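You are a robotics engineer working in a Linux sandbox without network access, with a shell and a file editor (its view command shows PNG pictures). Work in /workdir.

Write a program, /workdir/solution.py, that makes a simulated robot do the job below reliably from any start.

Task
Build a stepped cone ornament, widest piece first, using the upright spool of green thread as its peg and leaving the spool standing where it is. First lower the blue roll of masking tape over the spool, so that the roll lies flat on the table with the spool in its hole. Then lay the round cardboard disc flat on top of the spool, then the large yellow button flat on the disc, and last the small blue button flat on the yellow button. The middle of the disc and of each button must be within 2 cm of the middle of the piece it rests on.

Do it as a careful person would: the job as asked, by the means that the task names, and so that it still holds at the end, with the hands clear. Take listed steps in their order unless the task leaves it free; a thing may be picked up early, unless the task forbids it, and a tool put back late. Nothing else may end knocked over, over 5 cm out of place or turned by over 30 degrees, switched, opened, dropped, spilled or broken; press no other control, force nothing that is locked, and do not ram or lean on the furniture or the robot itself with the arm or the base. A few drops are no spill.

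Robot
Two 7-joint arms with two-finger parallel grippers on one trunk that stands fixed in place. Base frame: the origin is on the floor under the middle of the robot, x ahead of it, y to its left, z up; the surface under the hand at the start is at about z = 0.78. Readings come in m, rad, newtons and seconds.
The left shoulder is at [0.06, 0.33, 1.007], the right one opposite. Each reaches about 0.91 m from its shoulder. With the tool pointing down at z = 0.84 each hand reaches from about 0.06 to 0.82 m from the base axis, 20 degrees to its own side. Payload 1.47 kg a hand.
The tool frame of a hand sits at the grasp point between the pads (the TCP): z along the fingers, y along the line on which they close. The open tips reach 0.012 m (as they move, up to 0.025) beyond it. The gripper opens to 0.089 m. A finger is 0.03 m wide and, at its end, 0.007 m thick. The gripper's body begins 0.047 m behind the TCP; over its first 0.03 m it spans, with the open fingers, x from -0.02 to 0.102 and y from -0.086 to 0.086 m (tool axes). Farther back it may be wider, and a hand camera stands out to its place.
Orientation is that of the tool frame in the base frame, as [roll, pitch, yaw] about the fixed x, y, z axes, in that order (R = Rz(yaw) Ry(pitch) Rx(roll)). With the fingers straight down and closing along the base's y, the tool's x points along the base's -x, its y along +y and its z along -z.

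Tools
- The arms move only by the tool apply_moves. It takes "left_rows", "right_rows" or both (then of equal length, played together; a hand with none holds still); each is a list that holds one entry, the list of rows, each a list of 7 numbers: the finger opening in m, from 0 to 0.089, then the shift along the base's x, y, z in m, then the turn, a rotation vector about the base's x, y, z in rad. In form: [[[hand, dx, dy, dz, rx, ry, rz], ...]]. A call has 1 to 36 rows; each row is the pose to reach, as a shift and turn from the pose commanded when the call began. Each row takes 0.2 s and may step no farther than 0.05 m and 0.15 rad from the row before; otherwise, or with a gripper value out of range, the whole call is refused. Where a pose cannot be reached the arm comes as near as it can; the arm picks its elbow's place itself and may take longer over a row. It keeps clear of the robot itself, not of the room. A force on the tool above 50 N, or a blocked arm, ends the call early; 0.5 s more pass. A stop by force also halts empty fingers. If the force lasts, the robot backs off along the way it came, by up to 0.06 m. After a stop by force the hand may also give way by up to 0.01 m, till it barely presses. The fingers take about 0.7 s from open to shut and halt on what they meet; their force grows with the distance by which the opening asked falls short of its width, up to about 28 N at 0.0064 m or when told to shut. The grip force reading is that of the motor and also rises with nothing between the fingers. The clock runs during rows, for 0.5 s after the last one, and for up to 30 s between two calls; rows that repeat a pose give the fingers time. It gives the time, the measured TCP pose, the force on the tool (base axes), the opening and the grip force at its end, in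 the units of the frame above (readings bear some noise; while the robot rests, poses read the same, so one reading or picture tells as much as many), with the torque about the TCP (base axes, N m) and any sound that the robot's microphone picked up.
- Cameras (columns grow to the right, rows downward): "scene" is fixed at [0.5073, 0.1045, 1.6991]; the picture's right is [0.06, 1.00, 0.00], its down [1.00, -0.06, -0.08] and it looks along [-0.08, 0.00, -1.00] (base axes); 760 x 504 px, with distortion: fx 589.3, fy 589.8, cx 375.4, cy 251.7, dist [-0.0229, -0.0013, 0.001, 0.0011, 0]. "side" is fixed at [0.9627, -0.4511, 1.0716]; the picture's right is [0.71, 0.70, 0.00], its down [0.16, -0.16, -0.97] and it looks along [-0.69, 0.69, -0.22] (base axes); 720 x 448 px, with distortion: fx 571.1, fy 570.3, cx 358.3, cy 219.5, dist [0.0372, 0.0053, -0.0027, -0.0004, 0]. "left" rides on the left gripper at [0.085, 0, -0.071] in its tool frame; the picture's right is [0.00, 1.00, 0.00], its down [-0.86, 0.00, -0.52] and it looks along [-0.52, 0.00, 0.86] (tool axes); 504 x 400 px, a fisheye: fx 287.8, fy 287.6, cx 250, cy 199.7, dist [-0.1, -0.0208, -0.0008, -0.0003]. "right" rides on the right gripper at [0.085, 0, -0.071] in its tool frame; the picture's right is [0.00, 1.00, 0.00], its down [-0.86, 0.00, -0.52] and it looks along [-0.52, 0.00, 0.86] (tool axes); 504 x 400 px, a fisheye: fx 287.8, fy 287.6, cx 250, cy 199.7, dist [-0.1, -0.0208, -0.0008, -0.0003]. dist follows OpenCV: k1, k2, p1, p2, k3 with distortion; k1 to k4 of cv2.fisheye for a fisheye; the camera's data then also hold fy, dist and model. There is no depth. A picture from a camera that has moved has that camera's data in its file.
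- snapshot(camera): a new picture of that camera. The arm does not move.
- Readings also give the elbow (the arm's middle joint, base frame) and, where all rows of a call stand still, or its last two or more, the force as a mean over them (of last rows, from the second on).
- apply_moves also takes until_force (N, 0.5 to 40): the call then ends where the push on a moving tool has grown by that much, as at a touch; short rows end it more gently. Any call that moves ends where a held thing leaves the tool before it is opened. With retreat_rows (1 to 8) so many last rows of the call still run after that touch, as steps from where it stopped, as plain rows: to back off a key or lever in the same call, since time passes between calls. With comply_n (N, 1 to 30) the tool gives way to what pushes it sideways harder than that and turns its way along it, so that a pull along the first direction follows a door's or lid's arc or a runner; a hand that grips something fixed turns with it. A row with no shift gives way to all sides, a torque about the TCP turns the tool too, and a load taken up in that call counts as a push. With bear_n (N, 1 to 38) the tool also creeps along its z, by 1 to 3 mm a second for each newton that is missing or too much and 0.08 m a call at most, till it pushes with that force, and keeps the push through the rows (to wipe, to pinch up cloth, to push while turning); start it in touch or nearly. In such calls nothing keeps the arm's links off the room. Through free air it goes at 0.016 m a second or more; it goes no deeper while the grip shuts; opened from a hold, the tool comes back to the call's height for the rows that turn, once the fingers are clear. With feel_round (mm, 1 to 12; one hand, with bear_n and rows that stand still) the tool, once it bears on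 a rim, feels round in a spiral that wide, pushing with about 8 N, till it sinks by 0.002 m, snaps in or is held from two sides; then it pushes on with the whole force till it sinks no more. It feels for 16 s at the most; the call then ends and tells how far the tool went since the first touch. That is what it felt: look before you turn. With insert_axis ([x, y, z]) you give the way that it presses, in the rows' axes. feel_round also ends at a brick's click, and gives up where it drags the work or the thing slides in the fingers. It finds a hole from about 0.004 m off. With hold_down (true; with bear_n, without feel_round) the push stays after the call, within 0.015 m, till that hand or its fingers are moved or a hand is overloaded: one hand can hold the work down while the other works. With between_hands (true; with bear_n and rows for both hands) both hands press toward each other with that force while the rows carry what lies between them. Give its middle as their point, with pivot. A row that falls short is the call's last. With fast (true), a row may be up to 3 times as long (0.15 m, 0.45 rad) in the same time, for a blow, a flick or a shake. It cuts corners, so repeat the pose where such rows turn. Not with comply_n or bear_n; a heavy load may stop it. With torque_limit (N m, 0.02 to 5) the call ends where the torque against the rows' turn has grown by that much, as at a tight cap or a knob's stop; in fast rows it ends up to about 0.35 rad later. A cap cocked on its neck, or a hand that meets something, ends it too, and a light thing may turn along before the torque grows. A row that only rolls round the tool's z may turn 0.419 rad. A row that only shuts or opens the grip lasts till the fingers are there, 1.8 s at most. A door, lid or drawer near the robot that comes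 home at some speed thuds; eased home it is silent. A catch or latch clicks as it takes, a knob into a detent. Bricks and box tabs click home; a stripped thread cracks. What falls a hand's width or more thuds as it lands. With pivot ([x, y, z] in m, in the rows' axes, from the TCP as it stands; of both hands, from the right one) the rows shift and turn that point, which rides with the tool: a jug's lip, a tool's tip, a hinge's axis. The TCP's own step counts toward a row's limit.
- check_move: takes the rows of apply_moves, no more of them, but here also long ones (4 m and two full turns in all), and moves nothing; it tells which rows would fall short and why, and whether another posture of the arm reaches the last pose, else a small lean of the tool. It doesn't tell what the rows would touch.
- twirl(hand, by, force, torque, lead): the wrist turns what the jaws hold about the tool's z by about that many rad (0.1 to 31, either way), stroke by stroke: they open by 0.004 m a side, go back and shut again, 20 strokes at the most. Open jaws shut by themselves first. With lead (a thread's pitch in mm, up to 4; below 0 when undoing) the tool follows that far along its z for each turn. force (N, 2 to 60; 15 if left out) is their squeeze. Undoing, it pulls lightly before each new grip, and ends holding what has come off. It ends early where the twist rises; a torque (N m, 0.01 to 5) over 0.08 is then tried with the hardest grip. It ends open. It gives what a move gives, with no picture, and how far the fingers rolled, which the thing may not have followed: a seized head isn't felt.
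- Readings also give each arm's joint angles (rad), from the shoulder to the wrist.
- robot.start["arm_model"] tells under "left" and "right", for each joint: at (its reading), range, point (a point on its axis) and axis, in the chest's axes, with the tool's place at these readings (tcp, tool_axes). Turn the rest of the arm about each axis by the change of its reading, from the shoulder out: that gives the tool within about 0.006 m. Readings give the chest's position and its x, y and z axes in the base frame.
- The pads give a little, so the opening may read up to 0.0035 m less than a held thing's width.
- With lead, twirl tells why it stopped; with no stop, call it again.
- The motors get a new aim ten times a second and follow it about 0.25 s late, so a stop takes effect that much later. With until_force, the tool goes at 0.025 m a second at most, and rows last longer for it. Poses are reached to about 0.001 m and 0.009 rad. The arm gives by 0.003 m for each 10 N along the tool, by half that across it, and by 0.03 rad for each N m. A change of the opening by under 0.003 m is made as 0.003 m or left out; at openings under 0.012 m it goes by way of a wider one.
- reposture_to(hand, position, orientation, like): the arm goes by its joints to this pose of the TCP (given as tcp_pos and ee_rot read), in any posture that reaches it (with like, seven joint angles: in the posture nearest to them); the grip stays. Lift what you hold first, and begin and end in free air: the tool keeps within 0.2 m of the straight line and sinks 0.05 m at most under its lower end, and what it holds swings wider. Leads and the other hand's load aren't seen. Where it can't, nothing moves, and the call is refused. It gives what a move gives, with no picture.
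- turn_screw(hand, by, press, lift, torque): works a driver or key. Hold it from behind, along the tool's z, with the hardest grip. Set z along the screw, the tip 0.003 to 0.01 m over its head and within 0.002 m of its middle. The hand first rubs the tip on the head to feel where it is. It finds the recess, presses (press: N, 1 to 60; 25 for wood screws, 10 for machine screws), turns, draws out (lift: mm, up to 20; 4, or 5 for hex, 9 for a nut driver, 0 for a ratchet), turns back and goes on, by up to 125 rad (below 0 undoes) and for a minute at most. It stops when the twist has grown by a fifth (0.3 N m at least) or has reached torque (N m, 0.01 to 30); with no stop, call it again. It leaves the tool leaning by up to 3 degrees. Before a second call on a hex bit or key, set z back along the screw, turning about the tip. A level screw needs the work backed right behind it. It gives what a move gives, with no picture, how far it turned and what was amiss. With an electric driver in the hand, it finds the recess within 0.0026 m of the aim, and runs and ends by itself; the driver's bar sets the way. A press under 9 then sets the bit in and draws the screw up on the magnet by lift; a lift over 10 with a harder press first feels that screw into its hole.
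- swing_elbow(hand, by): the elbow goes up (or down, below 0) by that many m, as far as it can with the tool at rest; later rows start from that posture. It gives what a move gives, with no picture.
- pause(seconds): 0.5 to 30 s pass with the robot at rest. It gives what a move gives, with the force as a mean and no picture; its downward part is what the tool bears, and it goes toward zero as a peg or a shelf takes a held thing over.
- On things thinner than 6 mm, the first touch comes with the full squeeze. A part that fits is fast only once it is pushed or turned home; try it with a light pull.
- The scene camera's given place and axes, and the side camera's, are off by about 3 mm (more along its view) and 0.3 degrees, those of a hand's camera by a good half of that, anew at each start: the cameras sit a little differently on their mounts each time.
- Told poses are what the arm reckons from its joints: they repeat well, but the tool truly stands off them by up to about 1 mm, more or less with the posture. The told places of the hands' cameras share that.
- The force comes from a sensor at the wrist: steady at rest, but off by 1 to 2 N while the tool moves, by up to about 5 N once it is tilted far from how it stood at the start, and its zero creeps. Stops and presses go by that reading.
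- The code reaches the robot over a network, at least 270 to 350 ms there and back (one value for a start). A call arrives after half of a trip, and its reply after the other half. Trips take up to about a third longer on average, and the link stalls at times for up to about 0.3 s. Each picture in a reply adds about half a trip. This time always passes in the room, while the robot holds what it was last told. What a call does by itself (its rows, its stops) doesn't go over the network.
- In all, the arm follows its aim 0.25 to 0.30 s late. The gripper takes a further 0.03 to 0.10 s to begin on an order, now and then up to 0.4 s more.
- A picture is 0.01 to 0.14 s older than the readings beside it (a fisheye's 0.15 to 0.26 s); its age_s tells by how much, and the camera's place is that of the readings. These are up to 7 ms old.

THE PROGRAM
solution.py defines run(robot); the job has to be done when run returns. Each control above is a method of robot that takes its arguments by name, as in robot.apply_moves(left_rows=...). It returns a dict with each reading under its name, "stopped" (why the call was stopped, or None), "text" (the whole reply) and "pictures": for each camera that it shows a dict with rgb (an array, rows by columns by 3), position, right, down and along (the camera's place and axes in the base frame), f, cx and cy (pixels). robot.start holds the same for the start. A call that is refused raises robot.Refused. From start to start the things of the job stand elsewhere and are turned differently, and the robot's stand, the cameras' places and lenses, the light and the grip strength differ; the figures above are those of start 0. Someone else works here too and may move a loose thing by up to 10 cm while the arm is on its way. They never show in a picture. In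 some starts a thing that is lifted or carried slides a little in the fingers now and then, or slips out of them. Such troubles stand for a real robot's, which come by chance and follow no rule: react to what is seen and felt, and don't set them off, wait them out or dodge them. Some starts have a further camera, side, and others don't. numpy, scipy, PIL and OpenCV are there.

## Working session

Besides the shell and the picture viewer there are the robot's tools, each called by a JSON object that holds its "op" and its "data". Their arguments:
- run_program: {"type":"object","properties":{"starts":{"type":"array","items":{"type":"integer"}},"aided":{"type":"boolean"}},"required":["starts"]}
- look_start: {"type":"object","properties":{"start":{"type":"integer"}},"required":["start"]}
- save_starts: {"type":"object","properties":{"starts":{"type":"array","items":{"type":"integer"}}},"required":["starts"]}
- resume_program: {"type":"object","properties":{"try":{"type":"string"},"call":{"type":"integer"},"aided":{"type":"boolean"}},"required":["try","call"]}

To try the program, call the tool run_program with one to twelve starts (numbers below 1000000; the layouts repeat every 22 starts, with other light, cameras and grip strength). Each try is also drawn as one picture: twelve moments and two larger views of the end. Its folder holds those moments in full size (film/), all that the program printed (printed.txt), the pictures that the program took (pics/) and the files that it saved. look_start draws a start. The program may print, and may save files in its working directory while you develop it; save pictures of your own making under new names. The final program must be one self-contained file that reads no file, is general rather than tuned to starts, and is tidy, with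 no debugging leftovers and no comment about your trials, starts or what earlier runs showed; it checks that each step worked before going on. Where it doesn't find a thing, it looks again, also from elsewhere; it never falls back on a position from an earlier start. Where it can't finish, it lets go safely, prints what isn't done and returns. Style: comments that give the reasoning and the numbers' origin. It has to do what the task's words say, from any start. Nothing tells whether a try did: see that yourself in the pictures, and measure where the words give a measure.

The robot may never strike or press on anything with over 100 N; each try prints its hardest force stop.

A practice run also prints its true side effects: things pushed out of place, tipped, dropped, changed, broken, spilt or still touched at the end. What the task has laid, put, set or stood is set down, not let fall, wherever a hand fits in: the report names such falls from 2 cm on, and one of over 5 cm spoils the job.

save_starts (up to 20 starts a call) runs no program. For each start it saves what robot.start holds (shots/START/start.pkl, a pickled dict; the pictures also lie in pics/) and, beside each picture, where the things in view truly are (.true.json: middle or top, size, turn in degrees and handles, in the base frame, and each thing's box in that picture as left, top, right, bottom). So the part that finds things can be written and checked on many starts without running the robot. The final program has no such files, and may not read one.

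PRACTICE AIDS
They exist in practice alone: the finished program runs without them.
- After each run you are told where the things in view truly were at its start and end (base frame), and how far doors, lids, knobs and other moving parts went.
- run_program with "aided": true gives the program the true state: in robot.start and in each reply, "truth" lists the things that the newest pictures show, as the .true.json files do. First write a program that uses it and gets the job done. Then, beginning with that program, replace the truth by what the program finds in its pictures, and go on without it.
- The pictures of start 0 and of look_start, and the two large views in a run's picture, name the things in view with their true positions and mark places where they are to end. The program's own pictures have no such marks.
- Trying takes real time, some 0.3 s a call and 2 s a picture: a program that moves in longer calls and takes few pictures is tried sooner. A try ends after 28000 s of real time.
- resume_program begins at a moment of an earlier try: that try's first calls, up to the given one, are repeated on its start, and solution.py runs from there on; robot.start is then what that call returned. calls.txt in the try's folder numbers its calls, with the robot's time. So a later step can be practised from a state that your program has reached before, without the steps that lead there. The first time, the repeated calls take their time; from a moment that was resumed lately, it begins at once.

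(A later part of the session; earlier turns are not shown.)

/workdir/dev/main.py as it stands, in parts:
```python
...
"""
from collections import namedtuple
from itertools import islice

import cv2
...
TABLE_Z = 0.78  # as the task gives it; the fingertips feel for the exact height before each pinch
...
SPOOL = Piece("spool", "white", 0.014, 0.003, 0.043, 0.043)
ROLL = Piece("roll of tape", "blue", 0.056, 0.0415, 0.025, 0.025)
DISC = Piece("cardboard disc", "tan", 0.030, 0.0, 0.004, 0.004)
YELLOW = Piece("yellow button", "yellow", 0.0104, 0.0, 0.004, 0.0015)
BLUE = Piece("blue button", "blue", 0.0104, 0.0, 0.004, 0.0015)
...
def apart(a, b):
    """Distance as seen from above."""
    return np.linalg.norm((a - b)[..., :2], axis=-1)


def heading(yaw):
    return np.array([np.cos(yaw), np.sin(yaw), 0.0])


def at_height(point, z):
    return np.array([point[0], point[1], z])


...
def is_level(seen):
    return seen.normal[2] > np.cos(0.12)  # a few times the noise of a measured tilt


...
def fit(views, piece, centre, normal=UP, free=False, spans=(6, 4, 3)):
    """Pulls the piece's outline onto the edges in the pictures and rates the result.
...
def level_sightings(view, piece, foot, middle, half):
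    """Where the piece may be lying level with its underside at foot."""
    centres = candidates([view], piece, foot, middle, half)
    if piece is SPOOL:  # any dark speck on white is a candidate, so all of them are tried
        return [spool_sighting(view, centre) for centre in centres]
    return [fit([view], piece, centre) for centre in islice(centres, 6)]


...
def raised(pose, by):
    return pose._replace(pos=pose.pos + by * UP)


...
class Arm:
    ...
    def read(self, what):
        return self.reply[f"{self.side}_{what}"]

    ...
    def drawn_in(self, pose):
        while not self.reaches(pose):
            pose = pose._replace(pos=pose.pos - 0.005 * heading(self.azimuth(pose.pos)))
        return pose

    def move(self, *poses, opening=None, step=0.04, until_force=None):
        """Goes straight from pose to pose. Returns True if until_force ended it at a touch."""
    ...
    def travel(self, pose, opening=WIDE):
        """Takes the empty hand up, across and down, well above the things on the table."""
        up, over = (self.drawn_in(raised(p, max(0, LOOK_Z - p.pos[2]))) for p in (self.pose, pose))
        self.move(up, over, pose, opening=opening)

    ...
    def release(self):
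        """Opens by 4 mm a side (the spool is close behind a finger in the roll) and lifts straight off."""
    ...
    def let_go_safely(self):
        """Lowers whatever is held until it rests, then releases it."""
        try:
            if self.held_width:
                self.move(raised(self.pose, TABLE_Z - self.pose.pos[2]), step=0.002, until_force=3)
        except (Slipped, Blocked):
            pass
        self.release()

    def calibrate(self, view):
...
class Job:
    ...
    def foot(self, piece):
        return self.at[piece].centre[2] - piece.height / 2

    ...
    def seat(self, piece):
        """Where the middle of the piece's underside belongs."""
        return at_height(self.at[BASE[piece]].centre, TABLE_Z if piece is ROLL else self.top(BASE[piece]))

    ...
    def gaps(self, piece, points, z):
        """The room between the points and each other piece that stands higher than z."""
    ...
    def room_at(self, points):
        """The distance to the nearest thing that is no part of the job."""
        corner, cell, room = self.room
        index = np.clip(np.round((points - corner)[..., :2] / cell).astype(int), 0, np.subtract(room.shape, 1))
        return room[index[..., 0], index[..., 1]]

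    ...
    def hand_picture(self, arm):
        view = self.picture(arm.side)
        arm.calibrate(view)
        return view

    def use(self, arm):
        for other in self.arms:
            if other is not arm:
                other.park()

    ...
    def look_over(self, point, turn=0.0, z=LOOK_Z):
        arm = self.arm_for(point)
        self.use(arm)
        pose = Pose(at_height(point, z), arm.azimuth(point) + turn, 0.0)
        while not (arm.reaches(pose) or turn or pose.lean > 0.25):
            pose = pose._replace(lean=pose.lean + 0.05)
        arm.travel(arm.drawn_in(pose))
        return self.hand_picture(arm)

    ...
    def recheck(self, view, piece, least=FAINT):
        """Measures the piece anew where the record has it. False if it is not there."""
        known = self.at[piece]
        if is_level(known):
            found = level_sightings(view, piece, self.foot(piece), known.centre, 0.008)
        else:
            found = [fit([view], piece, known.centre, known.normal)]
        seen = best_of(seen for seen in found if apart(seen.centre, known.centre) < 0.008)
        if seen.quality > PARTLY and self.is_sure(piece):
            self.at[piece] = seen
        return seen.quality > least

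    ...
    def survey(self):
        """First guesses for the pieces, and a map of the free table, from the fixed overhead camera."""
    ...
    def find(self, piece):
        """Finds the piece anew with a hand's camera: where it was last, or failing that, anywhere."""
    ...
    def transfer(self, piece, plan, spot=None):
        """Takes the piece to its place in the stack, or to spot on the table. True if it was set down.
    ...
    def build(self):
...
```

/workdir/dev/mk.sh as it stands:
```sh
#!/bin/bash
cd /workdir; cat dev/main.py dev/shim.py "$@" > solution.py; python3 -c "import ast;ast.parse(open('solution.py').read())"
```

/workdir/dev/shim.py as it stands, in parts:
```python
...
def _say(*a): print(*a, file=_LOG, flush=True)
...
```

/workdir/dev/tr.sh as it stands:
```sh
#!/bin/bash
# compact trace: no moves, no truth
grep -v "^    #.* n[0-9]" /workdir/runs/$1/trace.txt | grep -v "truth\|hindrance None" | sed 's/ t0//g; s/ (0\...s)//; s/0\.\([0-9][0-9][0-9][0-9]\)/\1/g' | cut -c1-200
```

```bash
cd /workdir && python3 dev/rp.py 018_start13:82,84,86,89,101,125 && python3 -c "
import cv2; a=cv2.imread('/tmp/a.png'); print(a.shape)"; sed -n '/DROP/,$p' runs/018_start13/trace.txt | grep "^  note\|recheck" | head -12 | sed 's/ t0//g; s/ (0\...s)//; s/0\.\([0-9][0-9][0-9][0-9]\)/\1/g'
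```

```text
(800, 1512, 3)
  note spoo q0.93 [6990 0780 8015]; roll q0.86 [6982 0787 7925]; card q0.78 [6995 0783 8250]; yell q1.00 [6997 0769 8290]; blue q0.00 [6839 0646 7820]
  note spoo q0.93 [6990 0780 8015]; roll q0.97 [6982 0785 7925]; card q0.72 [6994 0778 8250]; yell q0.92 [6997 0769 8290]; blue q0.00 [6839 0646 7820]
  note spoo q0.93 [6990 0780 8015]; roll q0.87 [6983 0784 7925]; card q0.74 [6997 0785 8250]; yell q0.93 [6999 0770 8290]; blue q0.87 [6818 0634 8290]
  recheck blue button False q0.87 [6818 0634 8290]
  recheck blue button True q0.00 [6818 0634 8290]
  note spoo q0.93 [6990 0780 8015]; roll q0.86 [6983 0786 7925]; card q0.80 [6997 0782 8250]; yell q0.97 [6998 0768 8290]; blue q0.00 [6818 0634 8290]
  recheck blue button True q0.00 [6818 0634 8290]
  note spoo q0.93 [6990 0780 8015]; roll q0.97 [6982 0787 7925]; card q0.74 [6994 0780 8250]; yell q0.90 [6997 0770 8290]; blue q0.00 [6818 0634 8290]
  note spoo q0.93 [6990 0780 8015]; roll q0.87 [6985 0784 7925]; card q0.77 [6998 0784 8250]; yell q0.98 [7001 0771 8290]; blue q0.98 [6820 0634 8290]
  recheck blue button False q0.98 [6820 0634 8290]
  note spoo q0.93 [6990 0780 8015]; roll q0.88 [6980 0784 7925]; card q0.75 [6993 0781 8250]; yell q0.98 [6995 0768 8290]; blue q0.77 [6818 0633 8290]
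  recheck blue button True q0.60 [6826 0644 8290]
```

View /tmp/a.png

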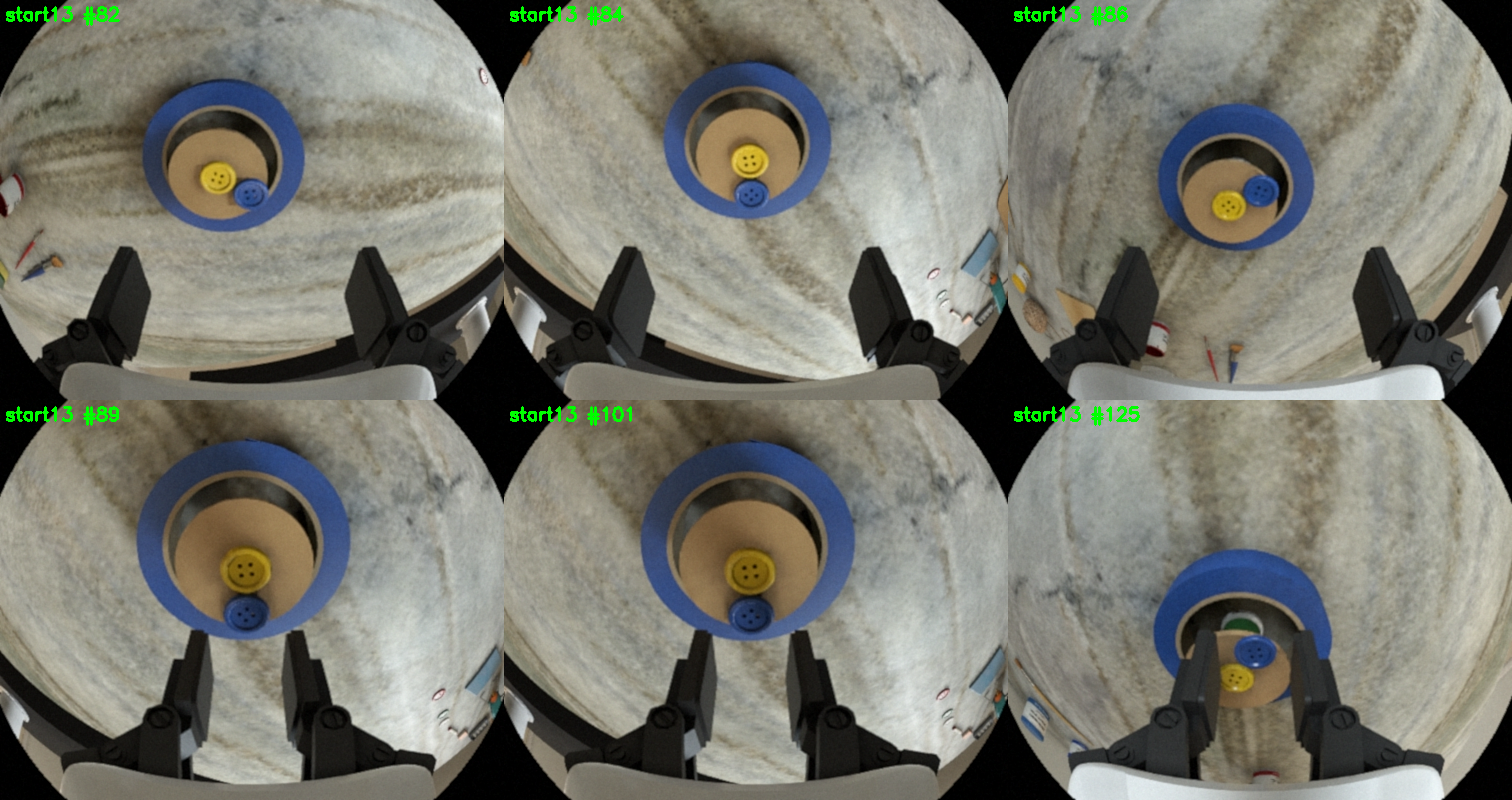

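```bash
cd /workdir && python3 - <<'E'
s=open('dev/main.py').read()
def rep(a,b):
    global s
    assert s.count(a)==1,a
    s=s.replace(a,b)
rep('''        if is_level(known):
            found = level_sightings(view, piece, self.foot(piece), known.centre, 0.008)
        else:
            found = [fit([view], piece, known.centre, known.normal)]
''','''        # Starting from the record also finds a tilted piece, and the blue button in front of the roll.
        found = [] if piece is SPOOL else [fit([view], piece, known.centre, known.normal)]
        if is_level(known):
            found += level_sightings(view, piece, self.foot(piece), known.centre, 0.008)
''')
open('dev/main.py','w').write(s)
E
cat > dev/scatter.py <<'E'


# ===== development shim: the robot first scatters the pieces, then a fresh job begins =====
_run = run
def run(robot):
    job = Job(robot)
    job.survey(); job.find(SPOOL)
    sp = job.at[SPOOL].centre
    rng = np.random.default_rng(int(abs(robot.start["pictures"]["scene"]["position"][0]) * 1e5) + @SEED@)
    for piece in (ROLL, DISC, YELLOW, BLUE):
        job.find(piece)
    for piece in (ROLL, DISC, YELLOW, BLUE):
        job.find(piece)
        c = job.at[piece].centre; best = None
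        for _ in range(200):
            spot = at_height(c + 0.1 * heading(rng.uniform(0, 6.3)), TABLE_Z)
            gap = min(job.gaps(piece, spot, TABLE_Z).values()) - piece.radius
            if gap < 0.004 or job.room_at(spot) < piece.radius + 0.005 or spot[0] - piece.radius < job.near_edge: continue
            score = apart(spot, sp) if @FAR@ else -gap
            if best is None or score > best[0]: best = score, spot
        plan = best and job.plan(piece, best[1])
        _say("  ***", "SCATTER", piece.name[:4], best and round(best[0], 3), bool(plan))
        if plan and plan.cost < 3:
            job.transfer(piece, plan, best[1]); job.find(piece)
    job.use(None)
    fresh = Job(robot); fresh.arms = job.arms
    _say("  ***", "FRESH")
    try:
        fresh.build(); print("built")
    except GiveUp as e:
        print("gave up", e)
    fresh.use(None)
E
sed "s/@SEED@/1/; s/@FAR@/True/" dev/scatter.py > /tmp/s.py; dev/mk.sh /tmp/s.py
```

```text
(no output)
```

{"op": "run_program", "data": {"starts": [1,6,15,19], "aided": true}}

```text
start 1: the program ran to its end; ended at 422 s after 220 calls; force stops 0; side effects: none; picture: runs/019_start1/film.png
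truly, at the start (base frame, m): masking tape middle [0.433, 0.328, 0.792], turned -83.0 degrees; marble table top [0.785, 0.0, 0.78], turned -90.0 degrees; cardboard disc middle [0.451, -0.145, 0.782], turned -17.0 degrees; thread spool middle [0.76, 0.175, 0.801], turned -90.0 degrees; button middle [0.592, -0.172, 0.782], turned 23.0 degrees; button middle [0.47, 0.012, 0.782], turned 109.0 degrees; button middle [0.695, -0.262, 0.782], turned -90.0 degrees; button middle [0.678, -0.335, 0.782], turned 51.0 degrees; wide blue brush middle [0.665, 0.37, 0.786], turned -88.0 degrees; button middle [0.669, -0.372, 0.782], turned 98.0 degrees; thin red brush middle [0.7, 0.36, 0.783], turned -82.0 degrees; crayon middle [0.665, -0.47, 0.784], turned -90.0 degrees; red paint pot middle [0.78, 0.27, 0.802], turned -90.0 degrees; drip tile middle [0.77, -0.345, 0.783], turned -82.0 degrees
truly, at the end (base frame, m): masking tape middle [0.762, 0.172, 0.792], turned -128.0 degrees; marble table top [0.785, 0.0, 0.78], turned -90.0 degrees; cardboard disc middle [0.761, 0.175, 0.825], turned 15.0 degrees; thread spool middle [0.76, 0.175, 0.801], turned -90.0 degrees; button middle [0.761, 0.176, 0.829], turned 1.0 degrees; button middle [0.761, 0.178, 0.832], turned 137.0 degrees
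truly, parts that move: loaded hot glue stick slides from 0 (shut) to 46 (open) mm: 0 at the start, 0 to 0 on the way, 0 at the end; glue gun trigger turns from 0 (shut) to 24 (open) degrees: -0 at the start, -0 to -0 on the way, -0 at the end
The yellow button slipped out of the fingers.
The yellow button slipped out of the fingers.
The yellow button slipped out of the fingers.
The yellow button slipped out of the fingers.
built

start 6: the program ran to its end; ended at 610 s after 334 calls; force stops 0; side effects: none; picture: runs/019_start6/film.png
truly, at the start (base frame, m): masking tape middle [0.543, 0.223, 0.792], turned -25.0 degrees; marble table top [0.785, -0.1, 0.78], turned -90.0 degrees; cardboard disc middle [0.459, -0.231, 0.782], turned 0.0 degrees; thread spool middle [0.672, -0.141, 0.801], turned -90.0 degrees; button middle [0.613, -0.248, 0.782], turned 1.0 degrees; button middle [0.527, -0.041, 0.782], turned 132.0 degrees; wide blue brush middle [0.665, 0.27, 0.786], turned -88.0 degrees; thin red brush middle [0.7, 0.26, 0.783], turned -82.0 degrees; red paint pot middle [0.78, 0.17, 0.802], turned -90.0 degrees; button middle [0.695, -0.362, 0.782], turned -90.0 degrees; button middle [0.678, -0.435, 0.782], turned 51.0 degrees; red paint cap middle [0.815, 0.225, 0.785], turned -90.0 degrees; button middle [0.669, -0.472, 0.782], turned 98.0 degrees
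truly, at the end (base frame, m): masking tape middle [0.673, -0.139, 0.792], turned 3.0 degrees; marble table top [0.785, -0.1, 0.78], turned -90.0 degrees; cardboard disc middle [0.674, -0.14, 0.825], turned 6.0 degrees; thread spool middle [0.672, -0.141, 0.801], turned -90.0 degrees; button middle [0.674, -0.139, 0.829], turned 16.0 degrees; button middle [0.675, -0.141, 0.832], turned 138.0 degrees
truly, parts that move: glue gun trigger turns from 0 (shut) to 24 (open) degrees: -0 at the start, -0 to -0 on the way, -0 at the end; loaded hot glue stick slides from 0 (shut) to 46 (open) mm: 0 at the start, 0 to 0 on the way, 0 at the end
The roll of tape slipped out of the fingers.
The blue button slipped out of the fingers.
built

start 15: the program ran to its end; ended at 350 s after 171 calls; force stops 0; side effects: none; picture: runs/019_start15/film.png
truly, at the start (base frame, m): masking tape middle [0.549, 0.311, 0.792], turned 50.0 degrees; marble table top [0.785, 0.0, 0.78], turned -90.0 degrees; cardboard disc middle [0.552, -0.116, 0.782], turned 17.0 degrees; thread spool middle [0.718, 0.082, 0.801], turned -90.0 degrees; button middle [0.582, -0.211, 0.782], turned -158.0 degrees; button middle [0.51, 0.004, 0.782], turned 82.0 degrees; wide blue brush middle [0.665, 0.37, 0.786], turned -88.0 degrees; thin red brush middle [0.7, 0.36, 0.783], turned -82.0 degrees; red paint pot middle [0.78, 0.27, 0.802], turned -90.0 degrees
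truly, at the end (base frame, m): masking tape middle [0.716, 0.083, 0.792], turned 20.0 degrees; marble table top [0.785, 0.0, 0.78], turned -90.0 degrees; cardboard disc middle [0.72, 0.082, 0.825], turned 36.0 degrees; thread spool middle [0.718, 0.082, 0.801], turned -90.0 degrees; button middle [0.719, 0.084, 0.829], turned -124.0 degrees; button middle [0.72, 0.085, 0.832], turned 109.0 degrees
truly, parts that move: loaded hot glue stick slides from 0 (shut) to 46 (open) mm: 0 at the start, 0 to 0 on the way, 0 at the end
built

start 19: the program ran to its end; ended at 308 s after 161 calls; force stops 0; side effects: none; picture: runs/019_start19/film.png
truly, at the start (base frame, m): masking tape middle [0.286, 0.119, 0.792], turned 1.0 degrees; marble table top [0.585, -0.1, 0.78], turned -90.0 degrees; cardboard disc middle [0.355, -0.131, 0.782], turned 20.0 degrees; thread spool middle [0.652, -0.054, 0.801], turned -90.0 degrees; button middle [0.326, -0.074, 0.782], turned 82.0 degrees; button middle [0.443, -0.021, 0.782], turned -84.0 degrees; wide blue brush middle [0.465, 0.27, 0.786], turned -88.0 degrees; thin red brush middle [0.5, 0.26, 0.783], turned -82.0 degrees; red paint pot middle [0.58, 0.17, 0.802], turned -90.0 degrees; button middle [0.495, -0.362, 0.782], turned -90.0 degrees; red paint cap middle [0.615, 0.225, 0.785], turned -90.0 degrees; button middle [0.478, -0.435, 0.782], turned 51.0 degrees; brush water glass middle [0.6, 0.35, 0.826], turned -90.0 degrees; button middle [0.469, -0.472, 0.782], turned 98.0 degrees
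truly, at the end (base frame, m): masking tape middle [0.653, -0.054, 0.792], turned -36.0 degrees; marble table top [0.585, -0.1, 0.78], turned -90.0 degrees; cardboard disc middle [0.653, -0.055, 0.825], turned -65.0 degrees; thread spool middle [0.652, -0.054, 0.801], turned -90.0 degrees; button middle [0.655, -0.056, 0.829], turned 49.0 degrees; button middle [0.656, -0.057, 0.832], turned -94.0 degrees; button middle [0.469, -0.472, 0.782], turned 98.0 degrees; crayon middle [0.465, -0.57, 0.784], turned -90.0 degrees; button middle [0.478, -0.435, 0.782], turned 51.0 degrees; sponge middle [0.51, 0.47, 0.796]; loaded hot glue stick middle [0.57, -0.617, 0.884], slid to 0.0 (shut 0.0, open 0.046); button middle [0.495, -0.362, 0.782], turned -90.0 degrees; sanding block middle [0.51, 0.61, 0.795], turned -90.0 degrees; hot glue gun middle [0.57, -0.57, 0.832], turned 90.0 degrees; eraser middle [0.47, -0.67, 0.786], turned -90.0 degrees; glue gun trigger middle [0.57, -0.564, 0.815], turned to -0.0 degrees (shut 0.0, open 24.0)
truly, parts that move: loaded hot glue stick slides from 0 (shut) to 46 (open) mm: 0 at the start, 0 to 0 on the way, 0 at the end; glue gun trigger turns from 0 (shut) to 24 (open) degrees: -0 at the start, -0 to -0 on the way, -0 at the end
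built
```

```bash
cd /workdir && for d in runs/019_*; do touch $d/skip; done; python3 dev/an.py 019 | cut -c1-900;  dev/tr.sh 019_start6 | grep -v "picture\|^  note" | sed -n '/FRESH/,$p' | cut -c1-130 | head -70
```

```text
019_start1 220 cal [9, 0] [-0.1, 0.4, -0.6, 0.8, 0.6, 0.1, -0.3] #17 SCATTER roll 0.413 True; #29 aside-roll; #33 SCATTER card 0.538 True; #36 recheck-card-no; #36 pick-card-no; #39 aside-card; #43 SCATTER yell 0.485 True; #53 SLIP; #56 aside-yell; #61 SCATTER blue 0.432 True; #75 aside-blue; #78 FRESH; #129 SLIP; #145 SLIP; #148 aside-yell; #165 aside-yell; #178 SLIP
019_start6 334 cal [1, 39] [0.4, 0.1, -0.1, 0.5, 0.2, -0.4, 0.3, 0.7, -0.4, -0.3, 0.0, -0.0, -0.4, -1.0] #17 SCATTER roll 0.486 True; #25 SLIP; #28 aside-roll; #33 SCATTER card 0.29 True; #47 aside-card; #51 SCATTER yell 0.223 True; #65 aside-yell; #69 SCATTER blue 0.277 True; #83 aside-blue; #86 FRESH; #158 SLIP; #167 examine-blue-no; #167 3looks-blue; #178 examine-blue-no; #178 3looks-blue; #184 2looks-blue; #184 hind-cardboard; #184 hind-cardboard; #186 hind-yellow; #202 aside-yell; #220 aside-card; #224 hind-roll; #238 aside-roll; #245 recheck-blue-no; #256 aside-blue
019_start15 171 cal [13, 3] [-0.2, 0.7, 0.1, 0.6, 0.4, 0.9, 0.1, 0.1] #17 SCATTER roll 0.371 True; #29 aside-roll; #33 SCATTER card 0.351 True; #48 aside-card; #53 SCATTER yell 0.423 True; #68 aside-yell; #73 SCATTER blue 0.28 True; #87 aside-blue; #90 FRESH
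019_start19 161 cal [1, 15] [0.1, 0.9, -0.3, -0.8, 0.8, 0.2, -0.3] #17 SCATTER roll 0.455 True; #29 aside-roll; #33 SCATTER card 0.405 True; #47 aside-card; #49 recheck-card-no; #51 2looks-card; #53 SCATTER yell 0.416 True; #68 aside-yell; #73 SCATTER blue 0.312 True; #76 recheck-blue-no; #76 pick-blue-no; #79 aside-blue; #82 FRESH
  *** FRESH
  survey spoo q0.00 [6655 -1458 8015]; roll q0.00 [5384 2199 7925]; card q0.00 [4488 -3349 7820]; yell q0.00 [5575 -3392 7820]; bl
  examine spool True q0.94 [6731 -1402 8015] cal [1, 8]
  examine roll of tape True q1.00 [5419 2262 7925] cal [1, 9]
  plan roll of tape cost 1.21 right lean 0.00 shift 0.000 left -0465 turns -1.01 0.07
  recheck roll of tape True q0.82 [5419 2265 7925]
  pick roll of tape True
  recheck spool True q0.96 [6725 -1399 8015]
  lower roll of tape True rest 0005
  transfer roll of tape True 
  examine roll of tape True q0.97 [6738 -1410 7925] cal [1, 10]
  examine cardboard disc True q1.00 [4555 -3294 7820] cal [1, 10]
  plan cardboard disc cost 0.00 right lean 0.00 shift 0.000 left 0.0 turns 0.00 0.00
  recheck cardboard disc True q0.97 [4545 -3298 7820]
  pick cardboard disc True
  recheck spool True q0.94 [6725 -1417 8015]
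  lower cardboard disc True rest 0002
  transfer cardboard disc True 
  examine cardboard disc True q0.87 [6729 -1413 8250] cal [1, 11]
  examine yellow button True q1.00 [5643 -3345 7820] cal [1, 12]
  plan yellow button cost 0.00 right lean 0.00 shift 0.000 left 0.0 turns 0.00 0.00
  recheck yellow button True q0.92 [5633 -3345 7820]
  pick yellow button True
  recheck cardboard disc True q0.97 [6729 -1407 8250]
  lower yellow button True rest -0004
  transfer yellow button True 
  examine yellow button True q0.88 [6728 -1412 8290] cal [1, 13]
  examine blue button True q1.00 [4443 0164 7820] cal [1, 13]
  plan blue button cost 0.00 right lean 0.00 shift 0.000 left 0.0 turns 0.00 0.00
  recheck blue button True q0.87 [4433 0153 7820]
  pick blue button True
  recheck yellow button True q0.87 [6731 -1424 8290]
  transfer blue button False 
  examine blue button False q0.00 [6657 -1353 7820] cal [1, 16]
  examine blue button False q0.00 [6657 -1353 7820] cal [1, 19]
  recheck yellow button True q0.92 [6726 -1422 8290]
  examine blue button True q0.75 [6568 -1191 7820] cal [1, 21]
  plan blue button cost 3.97 right lean 0.00 shift -0.011 left 0.0 turns -1.33 0.00
  hindrance cardboard disc
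  free_spot [6200 -0400 7800]
  plan blue button cost 3.97 right lean 0.00 shift -0.011 left 0.0 turns -1.33 0.00
  hindrance cardboard disc
  examine cardboard disc True q0.92 [6743 -1423 8250] cal [1, 22]
  free_spot [7300 -2600 7800]
  plan cardboard disc cost 0.00 right lean 0.00 shift 0.000 left 0.0 turns 0.00 0.00
  hindrance yellow button
  examine yellow button True q0.95 [6737 -1417 8290] cal [1, 23]
  free_spot [7000 -2500 7800]
  plan yellow button cost 0.00 right lean 0.00 shift 0.000 left 0.0 turns 0.00 0.00
  recheck yellow button True q0.78 [6727 -1420 8290]
  pick yellow button True
  lower yellow button True rest 0003
  transfer yellow button True aside
  examine yellow button True q0.97 [7021 -2502 7820] cal [1, 24]
  examine cardboard disc True q0.92 [6742 -1422 8250] cal [1, 25]
  free_spot [5700 -0600 7800]
  plan cardboard disc cost 0.00 right lean 0.00 shift 0.000 left 0.0 turns 0.00 0.00
  recheck cardboard disc True q0.92 [6741 -1425 8250]
  pick cardboard disc True
  lower cardboard disc True rest 0007
  transfer cardboard disc True aside
  examine cardboard disc True q1.00 [5707 -0593 7820] cal [1, 26]
  examine blue button True q1.00 [6576 -1188 7820] cal [1, 27]
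  free_spot [6600 -0200 7800]
  plan blue button cost 2.53 right lean 0.00 shift -0.011 left 0.0 turns -1.33 -0.00
  hindrance roll of tape
  examine roll of tape True q0.96 [6739 -1410 7925] cal [1, 28]
  free_spot [5600 -2500 7800]
  plan roll of tape cost 0.95 right lean 0.00 shift 0.000 left -0465 turns 0.07 0.09
  recheck roll of tape True q0.84 [6736 -1410 7925]
```

```bash
cd /workdir && dev/tr.sh 019_start1 | grep -v "picture\|^  note\|recheck" | sed -n '/FRESH/,$p' | cut -c1-130 | sed -n 14,44p; sed "s/@SEED@/2/; s/@FAR@/False/" dev/scatter.py > /tmp/s.py; dev/mk.sh /tmp/s.py
```

```text
  transfer cardboard disc True 
  examine cardboard disc True q0.93 [7611 1747 8250] cal [6, 0]
  examine yellow button True q1.00 [5589 -2558 7820] cal [7, 0]
  plan yellow button cost 0.94 left lean 0.31 shift 0.010 left 0.0 turns -0.00 -0.00
  pick yellow button True
  transfer yellow button False 
  examine yellow button True q1.00 [6635 -2986 7820] cal [8, 0]
  plan yellow button none
  free_spot [5300 -1600 7800]
  plan yellow button cost 0.48 right lean 0.00 shift -0.011 left 0.0 turns -0.27 0.00
  pick yellow button True
  transfer yellow button False aside
  examine yellow button True q1.00 [5305 -1606 7820] cal [8, 0]
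  free_spot [5300 -1600 7800]
  plan yellow button cost 0.00 left lean 0.00 shift 0.000 left 0.0 turns 0.00 0.00
  pick yellow button True
  lower yellow button True rest 0006
  transfer yellow button True aside
  examine yellow button True q1.00 [5300 -1600 7820] cal [8, 0]
  examine yellow button True q1.00 [5300 -1599 7820] cal [8, 0]
  plan yellow button cost 0.31 left lean 0.10 shift 0.006 left 0.0 turns 0.00 -0.00
  pick yellow button True
  transfer yellow button False 
  examine yellow button True q1.00 [5586 -1158 7820] cal [9, 0]
  plan yellow button cost 0.31 left lean 0.10 shift 0.006 left 0.0 turns 0.00 -0.00
  pick yellow button True
  lower yellow button True rest 0001
  transfer yellow button True 
  examine yellow button True q0.93 [7613 1757 8290] cal [9, 0]
  examine blue button True q0.98 [3899 -0474 7820] cal [9, 0]
  plan blue button cost 0.31 left lean 0.10 shift 0.006 left 0.0 turns 0.00 0.00
```

{"op": "run_program", "data": {"starts": [0,3,8,12,17], "aided": true}}

```text
start 0: the program ran to its end; ended at 335 s after 170 calls; force stops 0; side effects: none; picture: runs/020_start0/film.png
truly, at the start (base frame, m): masking tape middle [0.491, 0.235, 0.792], turned -13.0 degrees; marble table top [0.785, 0.0, 0.78], turned -90.0 degrees; cardboard disc middle [0.618, -0.011, 0.782], turned -43.0 degrees; thread spool middle [0.637, 0.121, 0.801], turned -90.0 degrees; button middle [0.515, -0.016, 0.782], turned 139.0 degrees; button middle [0.456, 0.027, 0.782], turned 109.0 degrees; button middle [0.695, -0.262, 0.782], turned -90.0 degrees; button middle [0.678, -0.335, 0.782], turned 51.0 degrees; wide blue brush middle [0.665, 0.37, 0.786], turned -88.0 degrees; button middle [0.669, -0.372, 0.782], turned 98.0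 degrees; thin red brush middle [0.7, 0.36, 0.783], turned -82.0 degrees
truly, at the end (base frame, m): masking tape middle [0.638, 0.12, 0.792], turned -20.0 degrees; marble table top [0.785, 0.0, 0.78], turned -90.0 degrees; cardboard disc middle [0.638, 0.12, 0.825], turned 53.0 degrees; thread spool middle [0.637, 0.121, 0.801], turned -90.0 degrees; button middle [0.638, 0.121, 0.829], turned 47.0 degrees; button middle [0.639, 0.122, 0.832], turned -99.0 degrees
built

start 3: the program ran to its end; ended at 314 s after 163 calls; force stops 0; side effects: none; picture: runs/020_start3/film.png
truly, at the start (base frame, m): masking tape middle [0.391, 0.291, 0.792], turned 112.0 degrees; marble table top [0.735, 0.0, 0.78], turned -90.0 degrees; cardboard disc middle [0.375, -0.078, 0.782], turned 124.0 degrees; thread spool middle [0.608, 0.075, 0.801], turned -90.0 degrees; button middle [0.446, 0.041, 0.782], turned -175.0 degrees; button middle [0.479, 0.072, 0.782], turned -133.0 degrees; button middle [0.645, -0.262, 0.782], turned -90.0 degrees; wide blue brush middle [0.615, 0.37, 0.786], turned -88.0 degrees; button middle [0.628, -0.335, 0.782], turned 51.0 degrees; thin red brush middle [0.65, 0.36, 0.783], turned -82.0 degrees; button middle [0.619, -0.372, 0.782], turned 98.0 degrees; red paint pot middle [0.73, 0.27, 0.802], turned -90.0 degrees; drip tile middle [0.72, -0.345, 0.783], turned -82.0 degrees
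truly, at the end (base frame, m): masking tape middle [0.608, 0.072, 0.792], turned 135.0 degrees; marble table top [0.735, 0.0, 0.78], turned -90.0 degrees; cardboard disc middle [0.609, 0.073, 0.825], turned 146.0 degrees; thread spool middle [0.608, 0.075, 0.801], turned -90.0 degrees; button middle [0.609, 0.074, 0.829], turned 64.0 degrees; button middle [0.61, 0.075, 0.832], turned -95.0 degrees; crayon middle [0.615, -0.47, 0.784], turned -90.0 degrees; eraser middle [0.62, -0.57, 0.786], turned -90.0 degrees; button middle [0.619, -0.372, 0.782], turned 98.0 degrees; wide blue brush middle [0.615, 0.37, 0.786], turned -88.0 degrees; button middle [0.628, -0.335, 0.782], turned 51.0 degrees
truly, parts that move: loaded hot glue stick slides from 0 (shut) to 46 (open) mm: 0 at the start, 0 to 0 on the way, 0 at the end
built

start 8: the program ran to its end; ended at 318 s after 164 calls; force stops 0; side effects: none; picture: runs/020_start8/film.png
truly, at the start (base frame, m): masking tape middle [0.499, 0.19, 0.792], turned -87.0 degrees; marble table top [0.735, -0.05, 0.78], turned -90.0 degrees; cardboard disc middle [0.451, -0.162, 0.782], turned 78.0 degrees; thread spool middle [0.545, 0.034, 0.801], turned -90.0 degrees; button middle [0.501, -0.218, 0.782], turned -56.0 degrees; button middle [0.506, -0.05, 0.782], turned 157.0 degrees; wide blue brush middle [0.615, 0.32, 0.786], turned -88.0 degrees; thin red brush middle [0.65, 0.31, 0.783], turned -82.0 degrees; button middle [0.645, -0.312, 0.782], turned -90.0 degrees; red paint pot middle [0.73, 0.22, 0.802], turned -90.0 degrees; button middle [0.628, -0.385, 0.782], turned 51.0 degrees; button middle [0.619, -0.422, 0.782], turned 98.0 degrees; red paint cap middle [0.765,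 0.275, 0.785], turned -90.0 degrees; drip tile middle [0.72, -0.395, 0.783], turned -82.0 degrees; brush water glass middle [0.75, 0.4, 0.826], turned -90.0 degrees
truly, at the end (base frame, m): masking tape middle [0.546, 0.031, 0.792], turned -114.0 degrees; marble table top [0.735, -0.05, 0.78], turned -90.0 degrees; cardboard disc middle [0.546, 0.033, 0.825], turned 98.0 degrees; thread spool middle [0.545, 0.034, 0.801], turned -90.0 degrees; button middle [0.547, 0.033, 0.829], turned -145.0 degrees; button middle [0.546, 0.035, 0.832], turned -169.0 degrees; crayon middle [0.615, -0.52, 0.784], turned -90.0 degrees; button middle [0.619, -0.422, 0.782], turned 98.0 degrees; button middle [0.628, -0.385, 0.782], turned 51.0 degrees; eraser middle [0.62, -0.62, 0.786], turned -90.0 degrees; sponge middle [0.66, 0.52, 0.796]; wide blue brush middle [0.615, 0.32, 0.786], turned -88.0 degrees
truly, parts that move: glue gun trigger turns from 0 (shut) to 24 (open) degrees: -0 at the start, -0 to -0 on the way, -0 at the end; loaded hot glue stick slides from 0 (shut) to 46 (open) mm: 0 at the start, 0 to 0 on the way, 0 at the end
built

start 12: the program ran to its end; ended at 451 s after 231 calls; force stops 0; side effects: none; picture: runs/020_start12/film.png
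truly, at the start (base frame, m): masking tape middle [0.63, 0.148, 0.792], turned 94.0 degrees; marble table top [0.735, 0.0, 0.78], turned -90.0 degrees; cardboard disc middle [0.473, -0.089, 0.782], turned 62.0 degrees; thread spool middle [0.608, -0.052, 0.801], turned -90.0 degrees; button middle [0.498, 0.005, 0.782], turned -66.0 degrees; button middle [0.478, 0.041, 0.782], turned -76.0 degrees; wide blue brush middle [0.615, 0.37, 0.786], turned -88.0 degrees; button middle [0.645, -0.262, 0.782], turned -90.0 degrees; button middle [0.628, -0.335, 0.782], turned 51.0 degrees; thin red brush middle [0.65, 0.36, 0.783], turned -82.0 degrees; button middle [0.619, -0.372, 0.782], turned 98.0 degrees; red paint pot middle [0.73, 0.27, 0.802], turned -90.0 degrees; crayon middle [0.615, -0.47, 0.784], turned -90.0 degrees
truly, at the end (base frame, m): masking tape middle [0.61, -0.053, 0.792], turned 72.0 degrees; marble table top [0.735, 0.0, 0.78], turned -90.0 degrees; cardboard disc middle [0.609, -0.051, 0.825], turned 28.0 degrees; thread spool middle [0.608, -0.052, 0.801], turned -90.0 degrees; button middle [0.609, -0.049, 0.829], turned -76.0 degrees; button middle [0.608, -0.049, 0.832], turned 148.0 degrees; crayon middle [0.615, -0.47, 0.784], turned -90.0 degrees; eraser middle [0.62, -0.57, 0.786], turned -90.0 degrees; button middle [0.619, -0.372, 0.782], turned 98.0 degrees; wide blue brush middle [0.615, 0.37, 0.786], turned -88.0 degrees; button middle [0.628, -0.335, 0.782], turned 51.0 degrees
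truly, parts that move: loaded hot glue stick slides from 0 (shut) to 46 (open) mm: 0 at the start, 0 to 0 on the way, 0 at the end; glue gun trigger turns from 0 (shut) to 24 (open) degrees: -0 at the start, -0 to -0 on the way, -0 at the end
built

start 17: the program ran to its end; ended at 373 s after 176 calls; force stops 0; side effects: none; picture: runs/020_start17/film.png
truly, at the start (base frame, m): masking tape middle [0.64, 0.105, 0.792], turned -174.0 degrees; marble table top [0.735, 0.0, 0.78], turned -90.0 degrees; cardboard disc middle [0.436, -0.122, 0.782], turned -166.0 degrees; thread spool middle [0.55, 0.026, 0.801], turned -90.0 degrees; button middle [0.56, -0.139, 0.782], turned -41.0 degrees; button middle [0.346, 0.07, 0.782], turned -23.0 degrees; button middle [0.645, -0.262, 0.782], turned -90.0 degrees; wide blue brush middle [0.615, 0.37, 0.786], turned -88.0 degrees; button middle [0.628, -0.335, 0.782], turned 51.0 degrees; thin red brush middle [0.65, 0.36, 0.783], turned -82.0 degrees; button middle [0.619, -0.372, 0.782], turned 98.0 degrees; red paint pot middle [0.73, 0.27, 0.802], turned -90.0 degrees; drip tile middle [0.72, -0.345, 0.783], turned -82.0 degrees; crayon middle [0.615, -0.47, 0.784], turned -90.0 degrees; red paint cap middle [0.765, 0.325, 0.785], turned -90.0 degrees
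truly, at the end (base frame, m): masking tape middle [0.549, 0.025, 0.792], turned 178.0 degrees; marble table top [0.735, 0.0, 0.78], turned -90.0 degrees; cardboard disc middle [0.55, 0.028, 0.825], turned -159.0 degrees; thread spool middle [0.55, 0.026, 0.801], turned -90.0 degrees; button middle [0.55, 0.03, 0.829], turned -169.0 degrees; button middle [0.551, 0.031, 0.832], turned 3.0 degrees; crayon middle [0.615, -0.47, 0.784], turned -90.0 degrees; eraser middle [0.62, -0.57, 0.786], turned -90.0 degrees; wide blue brush middle [0.615, 0.37, 0.786], turned -88.0 degrees; button middle [0.619, -0.372, 0.782], turned 98.0 degrees; button middle [0.628, -0.335, 0.782], turned 51.0 degrees; sponge middle [0.66, 0.57, 0.796]
truly, parts that move: loaded hot glue stick slides from 0 (shut) to 46 (open) mm: 0 at the start, 0 to 0 on the way, 0 at the end
built
```

```bash
cd /workdir && for d in runs/020_*; do touch $d/skip; done; python3 dev/an.py 020 | sed 's/.*FRESH/FRESH/' | cut -c1-600; python3 - <<'E'
s=open('dev/main.py').read()
def rep(a,b):
    global s
    assert s.count(a)==1,a
    s=s.replace(a,b)
rep('''from collections import namedtuple
''','''from collections import namedtuple
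from contextlib import suppress
''')
rep('''        arm.travel(arm.drawn_in(pose))
        return self.hand_picture(arm)''','''        with suppress(Blocked):  # a picture from a little short of there does as well
            arm.travel(arm.drawn_in(pose))
        return self.hand_picture(arm)''')
rep('''        try:
            if self.held_width:
                self.move(raised(self.pose, TABLE_Z - self.pose.pos[2]), step=0.002, until_force=3)
        except (Slipped, Blocked):
            pass
        self.release()''','''        if self.held_width:
            with suppress(Slipped, Blocked):
                self.move(raised(self.pose, TABLE_Z - self.pose.pos[2]), step=0.002, until_force=3)
        self.release()''')
open('dev/main.py','w').write(s)
E
cat > /tmp/s.py <<'E'


# ===== development shim: the record of the spool is falsified once, as if it had been moved =====
_once = [1]
_tr = Job.transfer
def _t(self, piece, plan, spot=None):
    if piece is ROLL and _once[0]:
        _once[0] = 0
        s = self.at[SPOOL]; a = abs(self.robot.start["pictures"]["scene"]["position"][0]) * 1e3
        self.at[SPOOL] = s._replace(centre=s.centre + 0.07 * heading(a))
        plan = self.plan(piece, self.seat(piece)) or plan
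        _say("  ***", "FALSIFY")
    return _tr(self, piece, plan, spot)
Job.transfer = _t
E
dev/mk.sh /tmp/s.py
```

```text
FRESH
FRESH
FRESH
FRESH; #113 aside-card; #133 aside-yell; #153 aside-blue
FRESH
```

{"op": "run_program", "data": {"starts": [16,18,20], "aided": true}}

```text
start 16: the program ran to its end; ended at 198 s after 107 calls; force stops 0; side effects: none; picture: runs/021_start16/film.png
truly, at the start (base frame, m): masking tape middle [0.491, 0.269, 0.792], turned 158.0 degrees; marble table top [0.785, 0.0, 0.78], turned -90.0 degrees; cardboard disc middle [0.493, -0.112, 0.782], turned 155.0 degrees; thread spool middle [0.746, 0.086, 0.801], turned -90.0 degrees; button middle [0.576, -0.07, 0.782], turned -170.0 degrees; button middle [0.477, 0.023, 0.782], turned 138.0 degrees; wide blue brush middle [0.665, 0.37, 0.786], turned -88.0 degrees; thin red brush middle [0.7, 0.36, 0.783], turned -82.0 degrees; red paint pot middle [0.78, 0.27, 0.802], turned -90.0 degrees; red paint cap middle [0.815, 0.325, 0.785], turned -90.0 degrees; brush water glass middle [0.8, 0.45, 0.826], turned -90.0 degrees; sponge middle [0.71, 0.57, 0.796]
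truly, at the end (base frame, m): masking tape middle [0.744, 0.086, 0.792], turned 103.0 degrees; marble table top [0.785, 0.0, 0.78], turned -90.0 degrees; cardboard disc middle [0.747, 0.085, 0.825], turned -178.0 degrees; thread spool middle [0.746, 0.086, 0.801], turned -90.0 degrees; button middle [0.748, 0.087, 0.829], turned -150.0 degrees; button middle [0.748, 0.089, 0.832], turned 156.0 degrees
The ornament is built.

start 18: the program ran to its end; ended at 211 s after 111 calls; force stops 0; side effects: none; picture: runs/021_start18/film.png
truly, at the start (base frame, m): masking tape middle [0.517, 0.211, 0.792], turned -180.0 degrees; marble table top [0.785, -0.1, 0.78], turned -90.0 degrees; cardboard disc middle [0.574, -0.122, 0.782], turned 58.0 degrees; thread spool middle [0.457, -0.149, 0.801], turned -90.0 degrees; button middle [0.599, -0.193, 0.782], turned -78.0 degrees; button middle [0.576, -0.021, 0.782], turned 13.0 degrees; button middle [0.695, -0.362, 0.782], turned -90.0 degrees; wide blue brush middle [0.665, 0.27, 0.786], turned -88.0 degrees; button middle [0.678, -0.435, 0.782], turned 51.0 degrees; button middle [0.669, -0.472, 0.782], turned 98.0 degrees; thin red brush middle [0.7, 0.26, 0.783], turned -82.0 degrees; red paint pot middle [0.78, 0.17, 0.802], turned -90.0 degrees; drip tile middle [0.77, -0.445, 0.783], turned -82.0 degrees; crayon middle [0.665, -0.57, 0.784], turned -90.0 degrees
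truly, at the end (base frame, m): masking tape middle [0.457, -0.151, 0.792], turned 145.0 degrees; marble table top [0.785, -0.1, 0.78], turned -90.0 degrees; cardboard disc middle [0.459, -0.148, 0.825], turned 61.0 degrees; thread spool middle [0.457, -0.149, 0.801], turned -90.0 degrees; button middle [0.458, -0.147, 0.829], turned -68.0 degrees; button middle [0.46, -0.146, 0.832], turned 6.0 degrees
The ornament is built.

start 20: the program ran to its end; ended at 222 s after 117 calls; force stops 0; side effects: none; picture: runs/021_start20/film.png
truly, at the start (base frame, m): masking tape middle [0.514, 0.238, 0.792], turned 86.0 degrees; marble table top [0.735, 0.05, 0.78], turned -90.0 degrees; cardboard disc middle [0.522, -0.05, 0.782], turned 112.0 degrees; thread spool middle [0.663, 0.017, 0.801], turned -90.0 degrees; button middle [0.487, 0.016, 0.782], turned -7.0 degrees; button middle [0.486, 0.105, 0.782], turned -172.0 degrees; wide blue brush middle [0.615, 0.42, 0.786], turned -88.0 degrees; thin red brush middle [0.65, 0.41, 0.783], turned -82.0 degrees; red paint pot middle [0.73, 0.32, 0.802], turned -90.0 degrees; button middle [0.645, -0.212, 0.782], turned -90.0 degrees; button middle [0.628, -0.285, 0.782], turned 51.0 degrees; button middle [0.619, -0.322, 0.782], turned 98.0 degrees
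truly, at the end (base frame, m): masking tape middle [0.663, 0.016, 0.792], turned 121.0 degrees; marble table top [0.735, 0.05, 0.78], turned -90.0 degrees; cardboard disc middle [0.664, 0.016, 0.825], turned 124.0 degrees; thread spool middle [0.663, 0.017, 0.801], turned -90.0 degrees; button middle [0.664, 0.017, 0.829], turned 0.0 degrees; button middle [0.665, 0.019, 0.832], turned -172.0 degrees; eraser middle [0.62, -0.52, 0.786], turned -90.0 degrees; crayon middle [0.615, -0.42, 0.784], turned -90.0 degrees; wide blue brush middle [0.615, 0.42, 0.786], turned -88.0 degrees; button middle [0.619, -0.322, 0.782], turned 98.0 degrees; thin red brush middle [0.65, 0.41, 0.783], turned -82.0 degrees
truly, parts that move: loaded hot glue stick slides from 0 (shut) to 46 (open) mm: 0 at the start, 0 to 0 on the way, 0 at the end
The ornament is built.
```

```bash
cd /workdir && for d in runs/021_*; do touch $d/skip; done; dev/mk.sh
```

```text
(no output)
```

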